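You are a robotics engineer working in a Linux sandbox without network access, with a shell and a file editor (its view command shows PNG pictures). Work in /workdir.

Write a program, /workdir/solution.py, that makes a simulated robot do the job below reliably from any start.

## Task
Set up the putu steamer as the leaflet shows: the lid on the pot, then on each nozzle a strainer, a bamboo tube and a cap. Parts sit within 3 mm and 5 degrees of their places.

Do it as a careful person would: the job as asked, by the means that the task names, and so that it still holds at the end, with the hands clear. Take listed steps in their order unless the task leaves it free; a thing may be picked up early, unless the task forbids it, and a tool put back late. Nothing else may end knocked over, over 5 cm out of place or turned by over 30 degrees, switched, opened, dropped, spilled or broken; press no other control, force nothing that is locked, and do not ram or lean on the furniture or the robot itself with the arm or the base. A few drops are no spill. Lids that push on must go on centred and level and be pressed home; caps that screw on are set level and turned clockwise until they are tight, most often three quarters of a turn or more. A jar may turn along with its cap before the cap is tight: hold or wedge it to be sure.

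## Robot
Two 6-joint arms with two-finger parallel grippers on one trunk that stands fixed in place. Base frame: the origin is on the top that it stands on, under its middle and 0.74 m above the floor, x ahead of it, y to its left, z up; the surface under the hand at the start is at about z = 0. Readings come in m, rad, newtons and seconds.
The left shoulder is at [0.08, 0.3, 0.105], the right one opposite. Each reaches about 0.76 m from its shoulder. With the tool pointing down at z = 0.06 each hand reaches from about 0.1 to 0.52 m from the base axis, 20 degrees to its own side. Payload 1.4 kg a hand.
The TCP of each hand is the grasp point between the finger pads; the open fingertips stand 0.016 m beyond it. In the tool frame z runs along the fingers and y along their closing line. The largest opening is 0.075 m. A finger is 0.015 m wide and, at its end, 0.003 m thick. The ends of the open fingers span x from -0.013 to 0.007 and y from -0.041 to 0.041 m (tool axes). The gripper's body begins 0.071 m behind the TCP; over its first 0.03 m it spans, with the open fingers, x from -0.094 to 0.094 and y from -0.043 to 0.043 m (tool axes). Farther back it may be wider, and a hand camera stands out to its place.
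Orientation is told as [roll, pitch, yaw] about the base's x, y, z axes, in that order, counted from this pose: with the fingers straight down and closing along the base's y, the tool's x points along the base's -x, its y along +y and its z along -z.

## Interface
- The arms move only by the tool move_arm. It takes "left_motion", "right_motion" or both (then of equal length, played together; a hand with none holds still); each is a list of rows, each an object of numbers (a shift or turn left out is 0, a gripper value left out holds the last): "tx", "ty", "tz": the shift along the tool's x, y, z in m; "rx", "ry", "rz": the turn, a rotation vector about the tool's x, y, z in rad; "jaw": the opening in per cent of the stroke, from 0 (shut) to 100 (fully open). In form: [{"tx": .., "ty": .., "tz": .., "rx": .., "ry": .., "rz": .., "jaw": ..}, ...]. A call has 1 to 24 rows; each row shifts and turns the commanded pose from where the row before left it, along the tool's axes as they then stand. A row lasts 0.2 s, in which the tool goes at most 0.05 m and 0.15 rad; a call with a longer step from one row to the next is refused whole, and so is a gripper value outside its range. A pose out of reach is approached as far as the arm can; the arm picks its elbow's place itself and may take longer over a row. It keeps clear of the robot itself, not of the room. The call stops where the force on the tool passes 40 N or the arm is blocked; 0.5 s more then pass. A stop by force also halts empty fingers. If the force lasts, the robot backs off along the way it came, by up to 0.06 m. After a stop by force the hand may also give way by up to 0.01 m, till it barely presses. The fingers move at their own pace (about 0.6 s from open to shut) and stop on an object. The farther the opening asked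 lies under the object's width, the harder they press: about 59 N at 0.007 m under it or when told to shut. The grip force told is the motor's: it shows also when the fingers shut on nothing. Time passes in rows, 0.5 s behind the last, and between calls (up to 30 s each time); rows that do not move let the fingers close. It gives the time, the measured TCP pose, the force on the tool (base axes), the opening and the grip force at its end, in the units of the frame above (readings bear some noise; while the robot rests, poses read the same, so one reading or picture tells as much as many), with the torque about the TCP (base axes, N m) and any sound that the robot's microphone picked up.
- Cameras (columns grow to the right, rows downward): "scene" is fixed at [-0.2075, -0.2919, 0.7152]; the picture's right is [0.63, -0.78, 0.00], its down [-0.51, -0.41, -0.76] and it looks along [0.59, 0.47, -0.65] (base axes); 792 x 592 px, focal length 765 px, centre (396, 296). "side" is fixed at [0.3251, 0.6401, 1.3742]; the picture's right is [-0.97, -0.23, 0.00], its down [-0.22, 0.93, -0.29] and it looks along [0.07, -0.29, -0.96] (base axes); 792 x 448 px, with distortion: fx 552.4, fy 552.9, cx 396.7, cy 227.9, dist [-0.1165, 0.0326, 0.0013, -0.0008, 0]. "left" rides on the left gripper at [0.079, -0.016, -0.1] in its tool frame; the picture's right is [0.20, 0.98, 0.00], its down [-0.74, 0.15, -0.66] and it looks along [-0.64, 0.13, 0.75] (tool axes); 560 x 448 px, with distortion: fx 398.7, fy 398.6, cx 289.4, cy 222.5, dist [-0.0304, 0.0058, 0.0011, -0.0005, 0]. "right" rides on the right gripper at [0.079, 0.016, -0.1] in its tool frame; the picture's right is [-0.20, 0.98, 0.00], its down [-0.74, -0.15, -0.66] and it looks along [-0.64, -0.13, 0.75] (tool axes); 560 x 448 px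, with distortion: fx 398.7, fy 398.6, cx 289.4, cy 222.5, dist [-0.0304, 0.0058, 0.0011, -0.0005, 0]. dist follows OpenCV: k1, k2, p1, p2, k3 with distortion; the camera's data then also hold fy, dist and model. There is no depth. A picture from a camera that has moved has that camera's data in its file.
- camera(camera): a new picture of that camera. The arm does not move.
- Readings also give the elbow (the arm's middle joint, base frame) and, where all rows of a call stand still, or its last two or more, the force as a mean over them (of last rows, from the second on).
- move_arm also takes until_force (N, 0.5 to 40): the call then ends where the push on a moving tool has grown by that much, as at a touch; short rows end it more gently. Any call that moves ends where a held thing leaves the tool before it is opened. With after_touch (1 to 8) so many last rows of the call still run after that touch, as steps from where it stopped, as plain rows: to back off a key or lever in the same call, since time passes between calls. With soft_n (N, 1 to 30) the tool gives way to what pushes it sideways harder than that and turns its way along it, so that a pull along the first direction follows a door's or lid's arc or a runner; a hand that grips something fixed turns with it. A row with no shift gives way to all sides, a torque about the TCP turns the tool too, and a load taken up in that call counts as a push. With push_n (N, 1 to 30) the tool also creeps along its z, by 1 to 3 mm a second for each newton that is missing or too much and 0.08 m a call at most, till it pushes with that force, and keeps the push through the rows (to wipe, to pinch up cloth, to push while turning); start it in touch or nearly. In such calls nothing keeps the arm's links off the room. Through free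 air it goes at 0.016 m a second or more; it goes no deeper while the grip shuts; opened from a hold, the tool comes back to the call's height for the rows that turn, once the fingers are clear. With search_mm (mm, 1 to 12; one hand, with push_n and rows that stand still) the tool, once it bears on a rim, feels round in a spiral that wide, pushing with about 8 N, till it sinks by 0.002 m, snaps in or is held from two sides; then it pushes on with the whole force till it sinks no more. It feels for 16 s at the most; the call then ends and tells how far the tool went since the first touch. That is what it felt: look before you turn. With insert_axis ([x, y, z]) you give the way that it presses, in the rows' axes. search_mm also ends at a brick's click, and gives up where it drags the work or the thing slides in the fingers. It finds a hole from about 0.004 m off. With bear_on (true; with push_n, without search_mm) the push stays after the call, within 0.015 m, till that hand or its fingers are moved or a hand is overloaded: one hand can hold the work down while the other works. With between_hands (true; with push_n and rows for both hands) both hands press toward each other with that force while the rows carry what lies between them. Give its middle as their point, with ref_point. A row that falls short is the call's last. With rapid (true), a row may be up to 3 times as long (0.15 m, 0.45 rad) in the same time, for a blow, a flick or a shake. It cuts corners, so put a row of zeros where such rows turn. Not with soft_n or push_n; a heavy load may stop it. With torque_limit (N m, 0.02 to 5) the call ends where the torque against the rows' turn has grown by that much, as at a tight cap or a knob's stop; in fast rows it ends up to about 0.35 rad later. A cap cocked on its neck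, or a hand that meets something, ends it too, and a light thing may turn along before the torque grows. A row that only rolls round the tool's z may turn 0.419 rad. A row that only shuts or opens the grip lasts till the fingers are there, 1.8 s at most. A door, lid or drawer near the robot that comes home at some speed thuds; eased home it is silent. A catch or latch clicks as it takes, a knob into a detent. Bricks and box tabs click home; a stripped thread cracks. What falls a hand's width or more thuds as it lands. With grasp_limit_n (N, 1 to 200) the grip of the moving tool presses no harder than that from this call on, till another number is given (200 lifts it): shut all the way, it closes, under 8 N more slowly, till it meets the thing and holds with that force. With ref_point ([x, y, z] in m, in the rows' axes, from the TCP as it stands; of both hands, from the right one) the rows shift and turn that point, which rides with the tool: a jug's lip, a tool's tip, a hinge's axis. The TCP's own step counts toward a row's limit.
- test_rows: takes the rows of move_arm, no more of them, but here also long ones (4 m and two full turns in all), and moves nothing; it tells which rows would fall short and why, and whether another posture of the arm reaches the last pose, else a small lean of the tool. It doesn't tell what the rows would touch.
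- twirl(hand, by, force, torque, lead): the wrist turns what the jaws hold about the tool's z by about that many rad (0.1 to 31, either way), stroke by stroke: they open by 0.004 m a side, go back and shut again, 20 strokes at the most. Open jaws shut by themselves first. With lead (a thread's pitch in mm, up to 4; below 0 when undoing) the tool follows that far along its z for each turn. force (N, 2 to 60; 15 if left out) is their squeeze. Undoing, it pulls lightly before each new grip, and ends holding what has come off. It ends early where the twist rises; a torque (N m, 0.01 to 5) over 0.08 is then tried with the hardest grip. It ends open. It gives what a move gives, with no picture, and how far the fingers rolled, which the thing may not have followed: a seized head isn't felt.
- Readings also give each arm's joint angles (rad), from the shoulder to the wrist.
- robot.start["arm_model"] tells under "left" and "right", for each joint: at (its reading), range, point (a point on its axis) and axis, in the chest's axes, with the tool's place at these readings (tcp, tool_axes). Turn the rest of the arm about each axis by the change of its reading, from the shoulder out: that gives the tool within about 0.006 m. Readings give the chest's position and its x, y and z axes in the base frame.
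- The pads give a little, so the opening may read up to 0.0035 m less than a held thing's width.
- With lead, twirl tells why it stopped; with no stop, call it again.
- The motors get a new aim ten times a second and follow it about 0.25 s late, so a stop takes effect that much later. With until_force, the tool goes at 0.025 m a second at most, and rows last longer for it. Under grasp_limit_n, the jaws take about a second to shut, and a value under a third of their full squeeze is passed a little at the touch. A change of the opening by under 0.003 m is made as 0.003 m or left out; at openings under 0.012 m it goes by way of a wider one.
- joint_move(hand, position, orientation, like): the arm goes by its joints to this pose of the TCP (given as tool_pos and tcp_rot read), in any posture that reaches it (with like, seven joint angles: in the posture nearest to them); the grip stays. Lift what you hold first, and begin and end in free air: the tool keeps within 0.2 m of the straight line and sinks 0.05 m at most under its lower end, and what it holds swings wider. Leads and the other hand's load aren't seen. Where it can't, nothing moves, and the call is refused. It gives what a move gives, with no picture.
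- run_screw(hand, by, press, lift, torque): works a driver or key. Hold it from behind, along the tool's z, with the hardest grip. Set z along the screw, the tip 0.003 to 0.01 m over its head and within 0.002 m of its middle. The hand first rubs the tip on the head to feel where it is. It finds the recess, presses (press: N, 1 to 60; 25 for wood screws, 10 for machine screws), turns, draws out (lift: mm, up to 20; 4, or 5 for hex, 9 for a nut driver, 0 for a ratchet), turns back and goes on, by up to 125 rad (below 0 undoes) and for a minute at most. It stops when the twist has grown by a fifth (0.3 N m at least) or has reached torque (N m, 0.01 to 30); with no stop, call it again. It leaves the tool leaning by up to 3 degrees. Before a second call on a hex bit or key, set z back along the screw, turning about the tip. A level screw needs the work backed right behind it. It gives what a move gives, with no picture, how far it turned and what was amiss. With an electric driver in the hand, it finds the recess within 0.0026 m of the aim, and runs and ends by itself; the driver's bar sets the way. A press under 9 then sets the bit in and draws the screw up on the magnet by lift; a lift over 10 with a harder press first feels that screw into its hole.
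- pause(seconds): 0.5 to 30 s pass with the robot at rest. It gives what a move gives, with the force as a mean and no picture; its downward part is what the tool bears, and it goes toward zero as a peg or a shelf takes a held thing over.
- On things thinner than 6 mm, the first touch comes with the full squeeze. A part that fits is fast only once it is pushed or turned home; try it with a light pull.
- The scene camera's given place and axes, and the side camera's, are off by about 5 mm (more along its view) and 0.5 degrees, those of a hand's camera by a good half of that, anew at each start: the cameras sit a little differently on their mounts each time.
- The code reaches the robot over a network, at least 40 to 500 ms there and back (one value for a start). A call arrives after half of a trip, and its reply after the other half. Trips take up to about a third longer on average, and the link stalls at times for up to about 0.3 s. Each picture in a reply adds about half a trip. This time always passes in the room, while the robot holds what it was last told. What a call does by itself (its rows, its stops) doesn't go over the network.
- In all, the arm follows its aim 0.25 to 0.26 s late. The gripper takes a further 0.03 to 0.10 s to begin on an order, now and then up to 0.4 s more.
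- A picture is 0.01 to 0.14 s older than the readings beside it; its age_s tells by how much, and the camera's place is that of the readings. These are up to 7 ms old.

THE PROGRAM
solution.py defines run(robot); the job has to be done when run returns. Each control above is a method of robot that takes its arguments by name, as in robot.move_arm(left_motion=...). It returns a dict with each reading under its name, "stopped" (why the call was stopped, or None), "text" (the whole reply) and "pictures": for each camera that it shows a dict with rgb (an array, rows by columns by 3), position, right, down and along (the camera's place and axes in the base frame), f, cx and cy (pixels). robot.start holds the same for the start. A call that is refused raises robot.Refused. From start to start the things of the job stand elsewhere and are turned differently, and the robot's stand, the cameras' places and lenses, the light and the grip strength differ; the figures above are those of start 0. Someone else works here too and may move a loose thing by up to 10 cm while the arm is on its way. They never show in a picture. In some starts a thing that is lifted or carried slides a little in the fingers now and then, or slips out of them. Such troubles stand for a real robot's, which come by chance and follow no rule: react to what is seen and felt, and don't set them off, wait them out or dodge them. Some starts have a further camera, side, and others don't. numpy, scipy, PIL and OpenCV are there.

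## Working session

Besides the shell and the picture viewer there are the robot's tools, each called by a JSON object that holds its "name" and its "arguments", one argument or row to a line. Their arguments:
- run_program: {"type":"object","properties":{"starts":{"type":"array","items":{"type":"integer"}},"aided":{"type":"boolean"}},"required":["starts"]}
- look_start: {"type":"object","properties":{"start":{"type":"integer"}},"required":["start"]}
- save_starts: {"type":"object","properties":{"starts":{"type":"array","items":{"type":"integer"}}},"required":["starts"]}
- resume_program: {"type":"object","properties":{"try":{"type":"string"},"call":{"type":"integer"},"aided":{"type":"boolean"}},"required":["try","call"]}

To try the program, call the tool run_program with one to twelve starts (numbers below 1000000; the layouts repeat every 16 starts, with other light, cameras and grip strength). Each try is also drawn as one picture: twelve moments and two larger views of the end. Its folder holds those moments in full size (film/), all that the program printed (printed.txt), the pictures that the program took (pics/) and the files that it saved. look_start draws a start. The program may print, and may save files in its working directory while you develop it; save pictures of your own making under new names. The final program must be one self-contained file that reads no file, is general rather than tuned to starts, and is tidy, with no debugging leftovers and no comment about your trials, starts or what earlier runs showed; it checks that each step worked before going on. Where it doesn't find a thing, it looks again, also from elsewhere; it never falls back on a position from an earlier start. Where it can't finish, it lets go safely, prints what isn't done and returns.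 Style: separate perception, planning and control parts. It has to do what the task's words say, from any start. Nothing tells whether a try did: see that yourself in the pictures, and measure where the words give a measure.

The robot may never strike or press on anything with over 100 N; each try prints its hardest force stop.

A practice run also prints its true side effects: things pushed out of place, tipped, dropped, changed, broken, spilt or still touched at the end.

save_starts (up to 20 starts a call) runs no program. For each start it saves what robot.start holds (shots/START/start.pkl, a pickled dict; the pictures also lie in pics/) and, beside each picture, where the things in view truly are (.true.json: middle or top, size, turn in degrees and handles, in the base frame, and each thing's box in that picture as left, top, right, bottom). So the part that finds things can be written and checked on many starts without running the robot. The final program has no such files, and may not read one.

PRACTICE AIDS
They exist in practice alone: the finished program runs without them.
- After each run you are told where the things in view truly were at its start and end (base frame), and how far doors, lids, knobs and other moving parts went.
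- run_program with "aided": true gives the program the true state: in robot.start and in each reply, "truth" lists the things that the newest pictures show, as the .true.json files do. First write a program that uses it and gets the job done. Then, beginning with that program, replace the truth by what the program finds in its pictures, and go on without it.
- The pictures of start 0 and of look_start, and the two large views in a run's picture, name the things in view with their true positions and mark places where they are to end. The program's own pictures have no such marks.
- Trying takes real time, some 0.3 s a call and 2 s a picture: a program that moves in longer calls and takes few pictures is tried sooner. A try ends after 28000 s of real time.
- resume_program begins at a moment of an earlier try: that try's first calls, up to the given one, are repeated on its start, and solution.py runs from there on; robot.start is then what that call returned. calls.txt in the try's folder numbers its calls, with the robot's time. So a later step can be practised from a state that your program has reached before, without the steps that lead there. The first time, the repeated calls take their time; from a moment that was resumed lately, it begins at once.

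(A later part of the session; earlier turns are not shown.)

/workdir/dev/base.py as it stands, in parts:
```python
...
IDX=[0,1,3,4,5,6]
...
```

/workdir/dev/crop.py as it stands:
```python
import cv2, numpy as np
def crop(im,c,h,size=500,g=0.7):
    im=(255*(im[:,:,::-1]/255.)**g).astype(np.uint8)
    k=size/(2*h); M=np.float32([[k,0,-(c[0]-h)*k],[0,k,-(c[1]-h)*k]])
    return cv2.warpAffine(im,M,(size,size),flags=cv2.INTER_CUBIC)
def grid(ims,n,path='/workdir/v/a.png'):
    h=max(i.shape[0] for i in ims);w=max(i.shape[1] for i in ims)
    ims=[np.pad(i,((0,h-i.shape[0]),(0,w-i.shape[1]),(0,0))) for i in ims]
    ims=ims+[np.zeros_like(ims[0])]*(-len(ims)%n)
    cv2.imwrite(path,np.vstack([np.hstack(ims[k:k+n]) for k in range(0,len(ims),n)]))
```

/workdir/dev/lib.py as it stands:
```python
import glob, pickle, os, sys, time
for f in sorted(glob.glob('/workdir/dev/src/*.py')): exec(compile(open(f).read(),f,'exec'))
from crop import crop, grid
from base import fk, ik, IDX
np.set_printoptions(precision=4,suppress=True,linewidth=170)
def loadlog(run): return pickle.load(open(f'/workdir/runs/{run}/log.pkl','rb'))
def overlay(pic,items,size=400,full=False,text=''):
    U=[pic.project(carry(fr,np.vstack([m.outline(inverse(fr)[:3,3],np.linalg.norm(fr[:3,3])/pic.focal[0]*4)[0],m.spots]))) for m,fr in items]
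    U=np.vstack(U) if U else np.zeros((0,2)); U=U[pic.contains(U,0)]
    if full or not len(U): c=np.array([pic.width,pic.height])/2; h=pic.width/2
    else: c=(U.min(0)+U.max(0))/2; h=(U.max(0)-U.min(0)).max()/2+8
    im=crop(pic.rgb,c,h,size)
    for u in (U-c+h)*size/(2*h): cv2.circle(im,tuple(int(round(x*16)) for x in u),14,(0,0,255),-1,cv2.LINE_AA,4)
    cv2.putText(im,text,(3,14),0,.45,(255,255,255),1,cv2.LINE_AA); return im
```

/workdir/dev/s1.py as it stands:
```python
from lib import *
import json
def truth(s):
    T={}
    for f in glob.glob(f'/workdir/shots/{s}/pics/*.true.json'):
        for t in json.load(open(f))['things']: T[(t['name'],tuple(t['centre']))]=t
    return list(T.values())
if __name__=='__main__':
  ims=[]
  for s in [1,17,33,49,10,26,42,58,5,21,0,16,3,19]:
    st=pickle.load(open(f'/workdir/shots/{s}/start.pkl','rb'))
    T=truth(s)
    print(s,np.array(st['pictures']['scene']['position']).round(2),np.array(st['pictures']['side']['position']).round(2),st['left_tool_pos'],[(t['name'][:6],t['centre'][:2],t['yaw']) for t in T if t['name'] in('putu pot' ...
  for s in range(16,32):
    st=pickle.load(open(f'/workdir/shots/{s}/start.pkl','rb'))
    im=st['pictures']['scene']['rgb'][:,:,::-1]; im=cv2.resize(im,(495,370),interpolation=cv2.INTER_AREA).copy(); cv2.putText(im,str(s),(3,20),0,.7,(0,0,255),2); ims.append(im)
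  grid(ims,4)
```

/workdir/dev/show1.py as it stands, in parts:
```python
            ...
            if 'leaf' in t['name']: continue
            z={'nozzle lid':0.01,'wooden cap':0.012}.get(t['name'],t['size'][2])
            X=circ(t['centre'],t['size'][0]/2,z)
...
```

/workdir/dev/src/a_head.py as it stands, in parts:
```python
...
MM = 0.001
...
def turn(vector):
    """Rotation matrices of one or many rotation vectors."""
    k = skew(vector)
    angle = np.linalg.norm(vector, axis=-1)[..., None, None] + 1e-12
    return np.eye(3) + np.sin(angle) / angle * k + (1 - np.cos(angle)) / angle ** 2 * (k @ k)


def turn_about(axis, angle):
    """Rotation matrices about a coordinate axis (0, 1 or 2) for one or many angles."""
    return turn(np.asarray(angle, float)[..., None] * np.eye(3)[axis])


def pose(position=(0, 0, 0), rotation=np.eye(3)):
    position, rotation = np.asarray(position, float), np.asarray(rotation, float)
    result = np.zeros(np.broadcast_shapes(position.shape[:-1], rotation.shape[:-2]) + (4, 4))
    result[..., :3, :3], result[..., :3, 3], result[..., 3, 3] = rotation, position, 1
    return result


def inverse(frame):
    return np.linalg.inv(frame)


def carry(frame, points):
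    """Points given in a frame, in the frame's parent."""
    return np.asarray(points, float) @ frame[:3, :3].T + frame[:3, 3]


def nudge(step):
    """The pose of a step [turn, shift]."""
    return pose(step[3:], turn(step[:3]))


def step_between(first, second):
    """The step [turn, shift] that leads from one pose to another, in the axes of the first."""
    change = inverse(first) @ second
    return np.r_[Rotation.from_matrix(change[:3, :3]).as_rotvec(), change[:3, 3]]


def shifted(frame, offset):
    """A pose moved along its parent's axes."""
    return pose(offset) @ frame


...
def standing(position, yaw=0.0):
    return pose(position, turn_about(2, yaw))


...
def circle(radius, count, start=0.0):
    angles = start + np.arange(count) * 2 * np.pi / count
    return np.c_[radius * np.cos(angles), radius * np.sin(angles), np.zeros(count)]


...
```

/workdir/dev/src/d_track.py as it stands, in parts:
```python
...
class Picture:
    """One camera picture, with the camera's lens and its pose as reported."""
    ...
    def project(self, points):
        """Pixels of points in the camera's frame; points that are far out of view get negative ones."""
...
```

View /workdir/v/a.png

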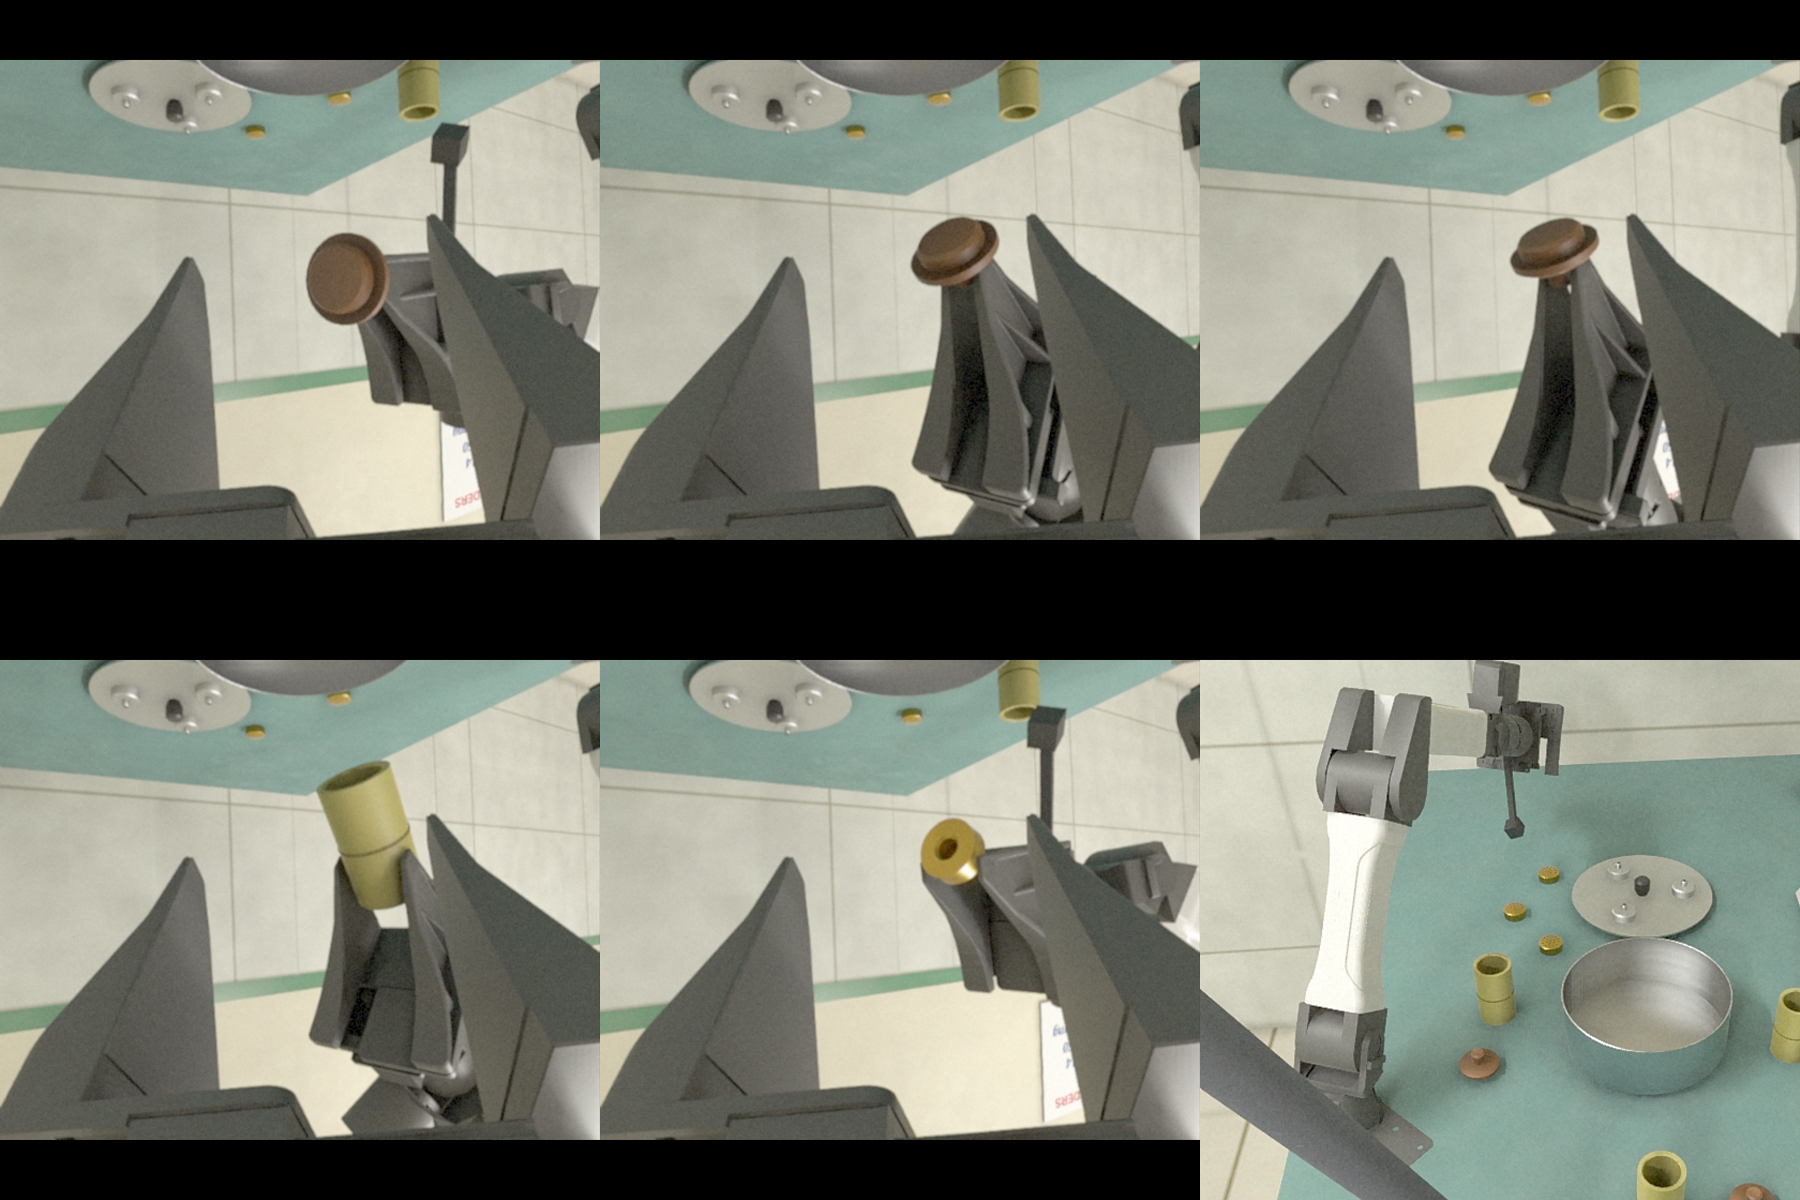

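```bash
cd /workdir/dev; python - <<'E'
import re
s=open('src/a_head.py').read()
s=s.replace('''def nudge(step):
    """The pose of a step [turn, shift]."""
    return pose(step[3:], turn(step[:3]))


def step_between(first, second):
    """The step [turn, shift] that leads from one pose to another, in the axes of the first."""
    change = inverse(first) @ second
    return np.r_[Rotation.from_matrix(change[:3, :3]).as_rotvec(), change[:3, 3]]
''','''def nudge(step):
    """The poses of one or many steps [turn, shift]."""
    return pose(step[..., 3:], turn(step[..., :3]))


def step_between(first, second):
    """The step [turn, shift] that leads from one pose to another, in the axes of the first."""
    change = inverse(first) @ second
    return np.concatenate([Rotation.from_matrix(change[..., :3, :3]).as_rotvec(), change[..., :3, 3]], axis=-1)
''')
s=s.replace('''    """Points given in a frame, in the frame's parent."""
    return np.asarray(points, float) @ frame[:3, :3].T + frame[:3, 3]
''','''    """Points given in one or many frames, in the frames' parent."""
    origin = frame[..., :3, 3] if np.ndim(points) == 1 else frame[..., None, :3, 3]
    return np.asarray(points, float) @ np.swapaxes(frame[..., :3, :3], -1, -2) + origin
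''')
s=s.replace('''def shifted(frame, offset):''','''def blend(first, second, shares):
    """Poses at these shares of the straight way from one pose to another."""
    return first @ nudge(np.asarray(shares, float)[..., None] * step_between(first, second))


def shifted(frame, offset):''')
open('src/a_head.py','w').write(s)
E
cat > src/c_arm.py <<'E'


# ======================================================================================================
# Model of the arms
# ======================================================================================================

FULL_OPENING = 0.075
TOOL_DOWN = np.diag([-1.0, 1.0, -1.0])


def tool_rotation(heading, tilt):
    """The tool leaning from straight down towards a heading, with its closing line level."""
    return turn_about(2, heading) @ turn_about(1, -np.asarray(tilt, float)) @ TOOL_DOWN


def beads(first, last, count):
    """Spheres (x, y, z, radius) in a row from one to another, given in mm."""
    return MM * np.linspace(first, last, count)


FINGER_BEADS = np.vstack([  # x, outwards from the pad, z, radius
    beads((5.5, 1.5, 14.5, 1.5), (-11.5, 1.5, 14.5, 1.5), 3),
    beads((5, 2.5, 6, 2.5), (-14, 2.5, 6, 2.5), 3),
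    beads((4, 3.5, -4, 3.5), (-17, 3.5, -4, 3.5), 3),
    beads((2, 5, -15, 5), (-22, 5, -15, 5), 3),
    beads((0, 8, -27, 7.5), (-32, 8, -27, 7.5), 3),
    beads((-2, 11, -40, 10), (-50, 11, -40, 10), 4),
    beads((-5, 14, -55, 13), (-73, 14, -55, 13), 4)])
FINGER_CORNERS = MM * np.array([(7, 0, 16), (7, 3, 16), (-13, 0, 16), (-13, 3, 16), (7, 0, -60), (7, 25, -50),
                                (7, 25, -62), (-62, 0, -60), (-62, 25, -60)])
MOTOR_BEADS = np.vstack([beads((x, -32, -77, 18), (x, 32, -77, 18), 3) for x in (-8, -44, -79)]
                        + [beads((-44, 0, -110, 36), (-44, 0, -166, 36), 3)])
POLE_BEADS = np.vstack([beads((0, 0, 15, 55), (0, 0, 60, 50), 2), beads((0, 0, 90, 32), (-150, 0, 650, 32), 15)])


class ArmModel:
    """Kinematics and outline of one arm. Joint angles are the six that move, from the shoulder on."""

    LOW = np.array([-2.583, -1.536, 0.035, -1.536, 0.035, -2.059])
    HIGH = np.array([3.019, 2.059, 3.054, 1.536, 3.107, 2.059])
    STRAIGHT = np.array([0, 0, 0, 0, np.pi / 2, 0])
    UPPER_ARM, FOREARM, ELBOW_BEND = 0.264, np.hypot(0.06, 0.245), np.arctan2(0.06, 0.245)
    PIVOTS = np.array([(0, 0, 0), (0.02, 0, 0), (0.02, 0, 0.264), (-0.04, 0, 0.509), (-0.04, 0, 0.583),
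                       (-0.04, 0, 0.583)])
    WRIST_TO_TOOL = np.array([0.044, 0, 0.1663])
    MASSES = ((1, 1.3, (0.02, 0, 0.13)), (2, 0.9, (-0.03, 0, 0.385)), (3, 0.45, (-0.04, 0, 0.56)),
              (4, 0.35, (-0.04, 0, 0.59)), (5, 0.55, (-0.035, 0, 0.66)))

    def __init__(self, side):
        self.side, self.sign = side, 1 if side == "left" else -1
        self.origin = np.array([0.06, 0.3 * self.sign, 0.105])
        self.axes = np.array([(0, 0, -self.sign), (0, 1, 0), (0, 1, 0), (0, 1, 0), (-self.sign, 0, 0),
                              (0, 0, -self.sign)], float)
        camera = (87, -16 * self.sign, -110)
        self.hand_beads = np.vstack([MOTOR_BEADS, beads((0, -5 * self.sign, -110, 7), (*camera, 7), 5)[:-1],
                                     beads((*camera, 14), (*camera, 14), 1)])
        self.link_beads = [np.vstack([beads((0, 0, -85, 42), (15, 0, 0, 45), 3),
                                      beads((0, -80, -110, 22), (0, 80, -110, 22), 2)]),
                           np.vstack([beads((20, 0, 55, 36), (20, 0, 210, 36), 4),
                                      beads((20, 0, 264, 48), (-25, 0, 320, 46), 2)]),
                           beads((-40, 0, 370, 33), (-40, 0, 465, 33), 3),
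                           beads((-40, 0, 509, 40), (-75, 0, 580, 42), 3)]

    def links(self, joints):
        """How each of the six links has moved from where it is in the straight, upright arm."""
        turns = turn((np.asarray(joints) - self.STRAIGHT)[..., None] * self.axes)
        moves = pose(self.PIVOTS - np.einsum("...jab,jb->...ja", turns, self.PIVOTS), turns)
        frames = [pose(self.origin)]
        for joint in range(6):
            frames.append(frames[-1] @ moves[..., joint, :, :])
        return frames[1:]

    def tool(self, joints):
        return self.links(joints)[5] @ pose(self.PIVOTS[5] + self.WRIST_TO_TOOL)

    def solve(self, tool):
        """Joint angles for one or many tool poses, with the elbow up; NaN where out of reach."""
        wrist = carry(tool, -self.WRIST_TO_TOOL) - self.origin
        swing = np.arctan2(wrist[..., 1], wrist[..., 0])
        local = turn_about(2, -swing) @ tool[..., :3, :3]
        yaw = np.arcsin(np.clip(local[..., 1, 2], -1, 1))
        pitch = np.arctan2(local[..., 0, 2], local[..., 2, 2]) % (2 * np.pi)
        out = np.hypot(wrist[..., 0], wrist[..., 1]) - 0.02 - 0.074 * np.sin(pitch)
        up = wrist[..., 2] - 0.074 * np.cos(pitch)
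        cosine = (out ** 2 + up ** 2 - self.UPPER_ARM ** 2 - self.FOREARM ** 2) / (2 * self.UPPER_ARM * self.FOREARM)
        bend = np.arccos(np.where(np.abs(cosine) <= 1, cosine, np.nan))
        shoulder = np.arctan2(out, up) - np.arctan2(self.FOREARM * np.sin(bend),
                                                    self.UPPER_ARM + self.FOREARM * np.cos(bend))
        elbow = bend + self.ELBOW_BEND
        rest = turn_about(0, yaw) @ turn_about(1, -pitch) @ local
        return np.stack([-self.sign * swing, shoulder, elbow, pitch - shoulder - elbow, np.pi / 2 + self.sign * yaw,
                         -self.sign * np.arctan2(rest[..., 1, 0], rest[..., 0, 0])], axis=-1)

    def leeway(self, joints):
        """How far the joints are from their stops and from postures in which the arm steers badly."""
        low = np.maximum(self.LOW, [-2.3, -0.9, self.ELBOW_BEND + 0.1, -9, 0.4, -9])
        high = np.minimum(self.HIGH, [2.3, 9, 2.95, 9, np.pi - 0.4, 9])
        wrist = carry(self.links(joints)[4], self.PIVOTS[4]) - self.origin
        swing = -self.sign * joints[..., 0]
        out = wrist[..., 0] * np.cos(swing) + wrist[..., 1] * np.sin(swing)
        return np.nan_to_num(np.minimum(np.minimum(joints - low, high - joints).min(axis=-1), 5 * (out - 0.08)), nan=-1)

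    def torques(self, joints, load):
        """The joints' torques from the arm's weight and a mass at the tool."""
        frames = self.links(joints)
        torques = np.zeros(6)
        for link, mass, centre in self.MASSES + ((5, load, self.PIVOTS[5] + self.WRIST_TO_TOOL),):
            for joint, frame in enumerate(frames[:link + 1]):
                lever = carry(frames[link], centre) - carry(frame, self.PIVOTS[joint])
                torques[joint] += np.cross(lever, [0, 0, -9.81 * mass]) @ frame[:3, :3] @ self.axes[joint]
        return torques

    def finger_beads(self, opening):
        return np.vstack([(FINGER_BEADS + [0, opening / 2, 0, 0]) * [1, side, 1, 1] for side in (1, -1)])

    def outline(self, joints, opening):
        """Spheres that cover the fingers, the rest of the hand and the links: centres and radii."""
        frames = self.links(joints)
        groups = [(self.tool(joints), np.vstack([self.finger_beads(opening), self.hand_beads]))]
        groups += list(zip(frames, self.link_beads))
        return (np.concatenate([carry(frame, spheres[:, :3]) for frame, spheres in groups], axis=-2),
                np.concatenate([spheres[:, 3] for _, spheres in groups]))
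E
cat > s4.py <<'E'
from lib import *
ims=[]
for s,c in ((0,'scene'),(9,'scene'),(23,'scene'),(7,'scene'),(14,'scene'),(0,'side')):
    st=pickle.load(open(f'/workdir/shots/{s}/start.pkl','rb')); pic=Picture(st['pictures'][c]); im=np.ascontiguousarray((255*(pic.rgb[:,:,::-1]/255)**.7).astype(np.uint8))
    B=[POLE_BEADS]
    for side in('left','right'):
        a=ArmModel(side); q=np.array(st[side+'_joint angles'])[IDX]; C,R=a.outline(q,.075); B.append(np.c_[C,R])
        assert np.abs(a.solve(a.tool(q))-q).max()<1e-6
    for b in np.vstack(B):
        p=carry(inverse(pic.reported),b[:3]); u=pic.project(p)
        if p[2]>.05: cv2.circle(im,tuple(int(x*8) for x in u),int(8*b[3]*pic.focal[0]/p[2]),(0,0,255),1,cv2.LINE_AA,3)
    ims.append(im[:,:700] if s!=0 or c=='scene' else im[:,92:])
grid(ims,3)
print(a.torques(np.array([0,.5,1.2,.9,1.57,0]),0),a.leeway(np.array([[0,.5,1.2,.9,1.57,0]]*2)))
E
python s4.py
```

```text
[ 0.      8.6811  5.0926  0.6563  0.0003 -0.    ] [0.636 0.636]
```

View /workdir/v/a.png

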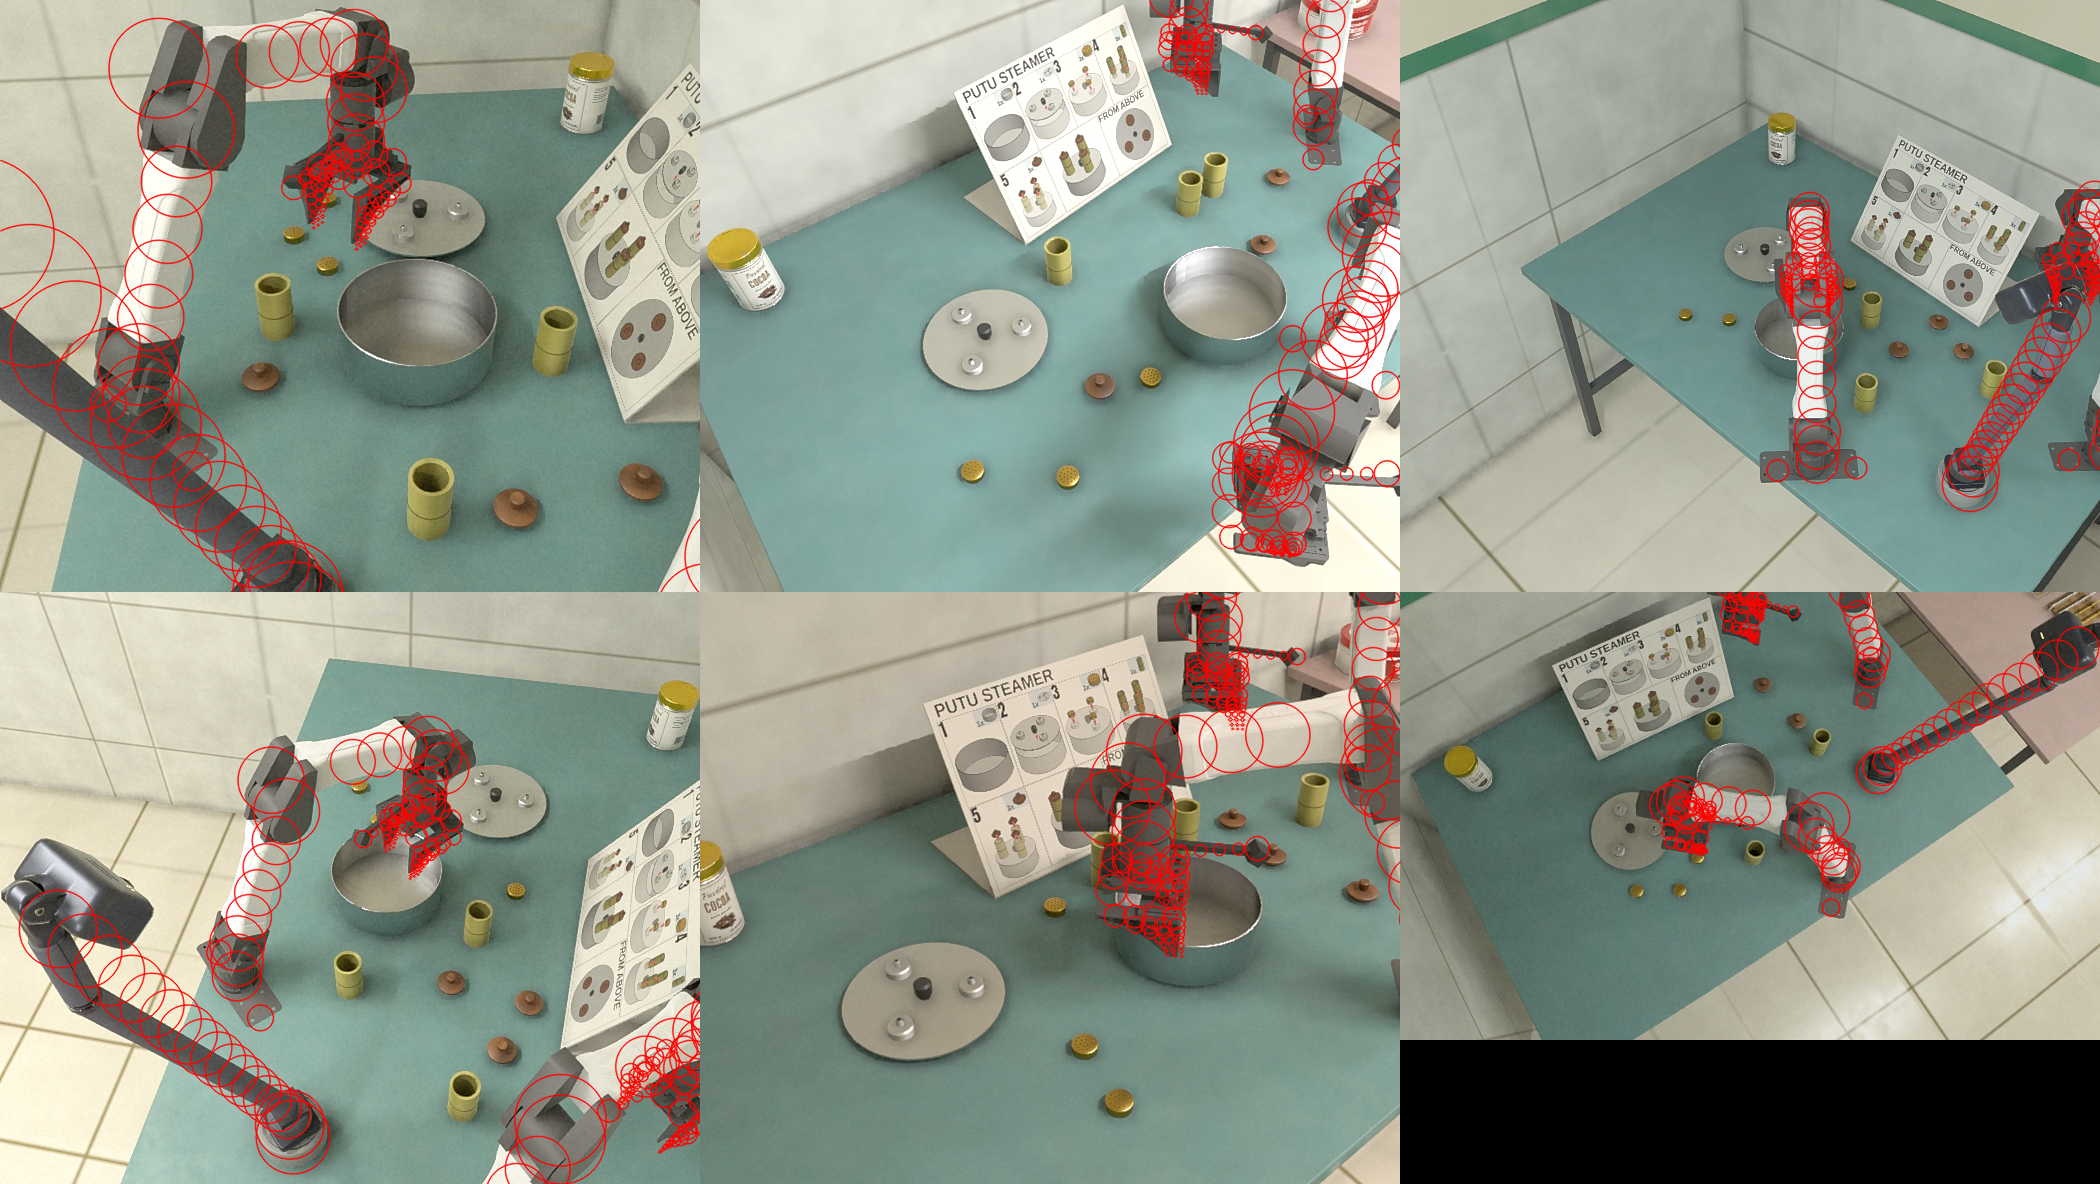

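```bash
cd /workdir/dev; cat > s5.py <<'E'
from lib import *
from s1 import truth
from scipy.optimize import least_squares
def P(s,c): return Picture(pickle.load(open(f'/workdir/shots/{s}/start.pkl','rb'))['pictures'][c])
def tri(obs): 
    r=least_squares(lambda x:np.concatenate([p.project(carry(inverse(p.reported),x))-u for p,u in obs]),[0,0,.3]); return r.x.round(3),r.fun.round(0)
a,b=P(7,'scene'),P(23,'scene')
print(tri([(a,(88,401)),(b,(640,372))]),tri([(a,(90,290)),(b,(635,298))]),tri([(a,(35,320)),(b,(668,305))]))
# leaflet in its own frame
ims=[]
for s,c in ((9,'scene'),(24,'scene'),(4,'scene'),(0,'side'),(1,'scene'),(17,'side')):
    pic=P(s,c); t=[t for t in truth(s) if 'leaf' in t['name']][0]; F=standing([*t['centre'][:2],0],t['yaw']*DEG)
    im=np.ascontiguousarray((255*(pic.rgb[:,:,::-1]/255)**.7).astype(np.uint8))
    for sx in(-1,1):
      for y,z,col in((-.0965,0,(0,0,255)),(.0965,0,(255,0,0)),(.0965-.148,.265,(0,255,0)),(-.0965+.148,.265,(0,255,255))):
        u=pic.project(carry(inverse(pic.reported)@F,[sx*.21,y,z])); cv2.circle(im,tuple(int(x) for x in u),3,col,-1)
    ims.append(im)
grid(ims,3)
for s in range(16):
    T=truth(s); t=[t for t in T if 'leaf' in t['name']][0]; F=standing([*t['centre'][:2],0],t['yaw']*DEG)
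    X=carry(inverse(F),np.array([t['centre'] for t in T if 'leaf' not in t['name']])); st=pickle.load(open(f'/workdir/shots/{s}/start.pkl','rb'))
    print(s,t['size'],X[:,1].min().round(3),X[:,1].max().round(3),'right tcp',carry(inverse(F),st['right_tool_pos']).round(3),'rbase',carry(inverse(F),[.06,-.3,0]).round(2))
E
python s5.py
```

```text
(array([-0.153,  0.01 ,  0.541]), array([ 0., -1.,  1.,  1.])) (array([-0.111,  0.031,  0.651]), array([-0.,  1., -1., -1.])) (array([-0.158,  0.003,  0.677]), array([ 1., -2.,  2.,  3.]))
0 [0.42, 0.193, 0.265] -0.538 -0.105 right tcp [ 0.332 -0.003  0.121] rbase [ 0.59 -0.22  0.  ]
1 [0.42, 0.193, 0.265] -0.585 -0.199 right tcp [ 0.066 -0.138  0.121] rbase [ 0.4  -0.12  0.  ]
2 [0.42, 0.193, 0.265] -0.513 -0.057 right tcp [0.448 0.005 0.117] rbase [ 0.68 -0.24  0.  ]
3 [0.42, 0.193, 0.265] -0.495 -0.208 right tcp [0.418 0.041 0.118] rbase [ 0.65 -0.2   0.  ]
4 [0.42, 0.193, 0.265] -0.471 -0.108 right tcp [0.434 0.061 0.118] rbase [ 0.68 -0.17  0.  ]
5 [0.42, 0.193, 0.265] -0.549 -0.162 right tcp [0.258 0.065 0.122] rbase [ 0.54 -0.12  0.  ]
6 [0.42, 0.193, 0.265] -0.513 -0.098 right tcp [0.353 0.042 0.12 ] rbase [ 0.54 -0.24  0.  ]
7 [0.42, 0.193, 0.265] -0.581 -0.16 right tcp [0.344 0.016 0.124] rbase [ 0.6 -0.2  0. ]
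8 [0.42, 0.193, 0.265] -0.521 -0.174 right tcp [ 0.389 -0.015  0.118] rbase [ 0.63 -0.25  0.  ]
9 [0.42, 0.193, 0.265] -0.492 -0.197 right tcp [ 0.314 -0.118  0.124] rbase [ 0.46 -0.31  0.  ]
10 [0.42, 0.193, 0.265] -0.559 -0.191 right tcp [ 0.038 -0.133  0.118] rbase [ 0.37 -0.1   0.  ]
11 [0.42, 0.193, 0.265] -0.55 -0.172 right tcp [ 0.278 -0.073  0.124] rbase [ 0.45 -0.25  0.  ]
12 [0.42, 0.193, 0.265] -0.568 -0.234 right tcp [ 0.413 -0.008  0.118] rbase [ 0.62 -0.28  0.  ]
13 [0.42, 0.193, 0.265] -0.54 -0.185 right tcp [0.335 0.101 0.118] rbase [ 0.61 -0.09  0.  ]
14 [0.42, 0.193, 0.265] -0.499 -0.167 right tcp [ 0.35  -0.053  0.121] rbase [ 0.52 -0.23  0.  ]
15 [0.42, 0.193, 0.265] -0.595 -0.21 right tcp [0.41  0.022 0.118] rbase [ 0.63 -0.23  0.  ]
```

View /workdir/v/a.png

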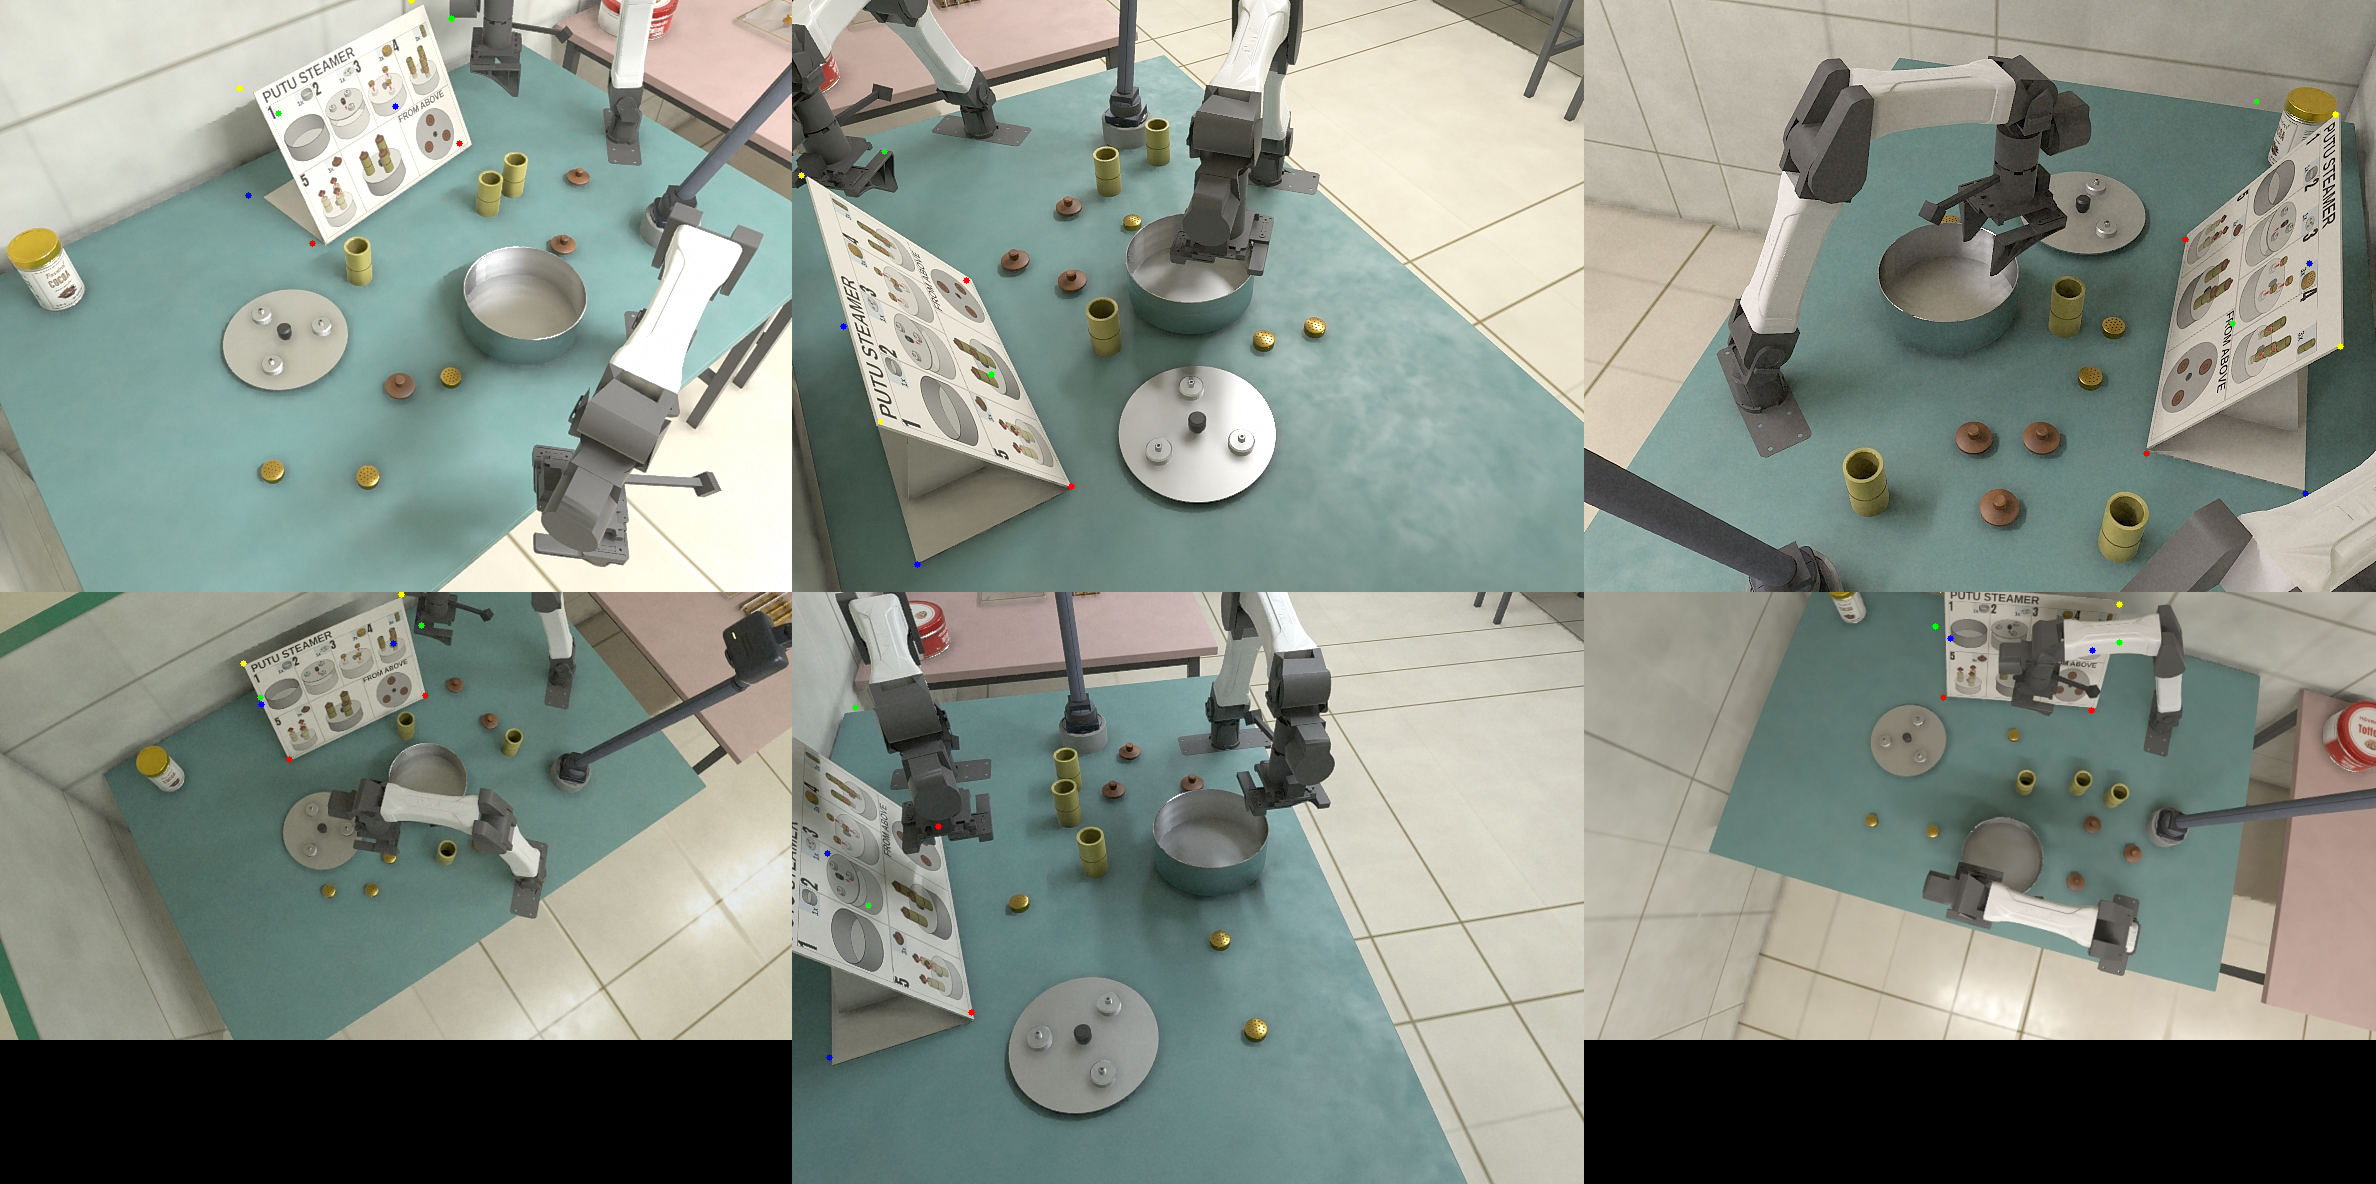

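```bash
cd /workdir/dev; python - <<'E'
s=open('src/c_arm.py').read()
s=s.replace('''POLE_BEADS = np.vstack([beads((0, 0, 15, 55), (0, 0, 60, 50), 2), beads((0, 0, 90, 32), (-150, 0, 650, 32), 15)])
''','''STAND_BEADS = np.vstack([beads((0, 0, 15, 55), (0, 0, 60, 50), 2), beads((-10, 0, 100, 30), (-153, 5, 540, 30), 13),
                         beads((-155, 5, 590, 35), (-158, 5, 680, 45), 3),
                         beads((-112, -20, 655, 62), (-112, 60, 655, 62), 2)]
                        + [beads((x, y - 85, -12, 24), (x, y + 85, -12, 24), 7) for x in (45, 75) for y in (300, -300)])
''')
s=s.replace('''        self.link_beads = [np.vstack([beads((0, 0, -85, 42), (15, 0, 0, 45), 3),
                                      beads((0, -80, -110, 22), (0, 80, -110, 22), 2)]),
                           np.vstack([beads((20, 0, 55, 36), (20, 0, 210, 36), 4),
                                      beads((20, 0, 264, 48), (-25, 0, 320, 46), 2)]),
                           beads((-40, 0, 370, 33), (-40, 0, 465, 33), 3),
                           beads((-40, 0, 509, 40), (-75, 0, 580, 42), 3)]
''','''        self.link_beads = [beads((0, 0, -85, 42), (15, 0, 0, 45), 3),
                           beads((20, 0, 55, 36), (20, 0, 210, 36), 4),
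                           np.vstack([beads((20, 0, 264, 50), (-35, 0, 310, 46), 2),
                                      beads((-40, 0, 365, 33), (-40, 0, 465, 33), 3)]),
                           beads((-40, 0, 509, 42), (-100, 0, 580, 42), 3)]
''')
open('src/c_arm.py','w').write(s)
E
cat > s6.py <<'E'
from lib import *
import json
W=np.full((900,1400,3),255,np.uint8)
def put(a,b,col,r=1): cv2.circle(W,(int(300+a*420),int(330-b*280)),r,col,-1)
tabs=[]
for s in range(32):
    st=pickle.load(open(f'/workdir/shots/{s}/start.pkl','rb'))
    for c in('scene','side','left','right'):
        pic=Picture(st['pictures'][c]); L=np.log(pic.smooth+4); A=L[...,0]-L[...,1]; B=L[...,2]-L[...,1]
        m=(A<-.25)&(B>-.35)&(L[...,1]>np.log(25))
        if m.mean()<.03: continue
        a0,b0,g0=np.median(A[m]),np.median(B[m]),np.median(pic.smooth[...,1][m]); tabs.append((a0,b0,g0,m.mean()))
        rng=np.random.default_rng(0)
        for _ in range(150):
            v,u=rng.integers(pic.height),rng.integers(pic.width); put(A[v,u]-a0,B[v,u]-b0,(180,180,180))
        for t in json.load(open(f'/workdir/shots/{s}/pics/000_{c}.true.json'))['things']:
            col={'bamboo tube':(0,160,0),'wooden cap':(0,0,200),'brass strainer':(0,180,255),'nozzle lid':(255,0,0),'putu pot':(255,0,255)}.get(t['name'])
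            if col is None: continue
            l,tp,r,b=t['box']
            for _ in range(12 if col[0]==0 else 3):
                u,v=int((l+r)/2+rng.uniform(-.25,.25)*(r-l)),int((tp+b)/2+rng.uniform(-.25,.25)*(b-tp))
                u=min(u,pic.width-1);v=min(v,pic.height-1);put(A[v,u]-a0,B[v,u]-b0,col)
for a in np.arange(-.5,2.6,.25): cv2.putText(W,'%.2f'%a,(int(300+a*420)-15,20),0,.4,(0,0,0)); cv2.line(W,(int(300+a*420),25),(int(300+a*420),900),(220,220,220))
for b in np.arange(-2,1,.25): cv2.putText(W,'%.2f'%b,(5,int(330-b*280)),0,.4,(0,0,0)); cv2.line(W,(40,int(330-b*280)),(1400,int(330-b*280)),(220,220,220))
cv2.imwrite('/workdir/v/a.png',W); tabs=np.array(tabs); print(np.percentile(tabs,[0,5,50,95,100],axis=0))
E
python s6.py
```

```text
Traceback (most recent call last):
  File "/workdir/dev/s6.py", line 19, in <module>
    l,tp,r,b=t['box']
             ~^^^^^^^
KeyError: 'box'
```

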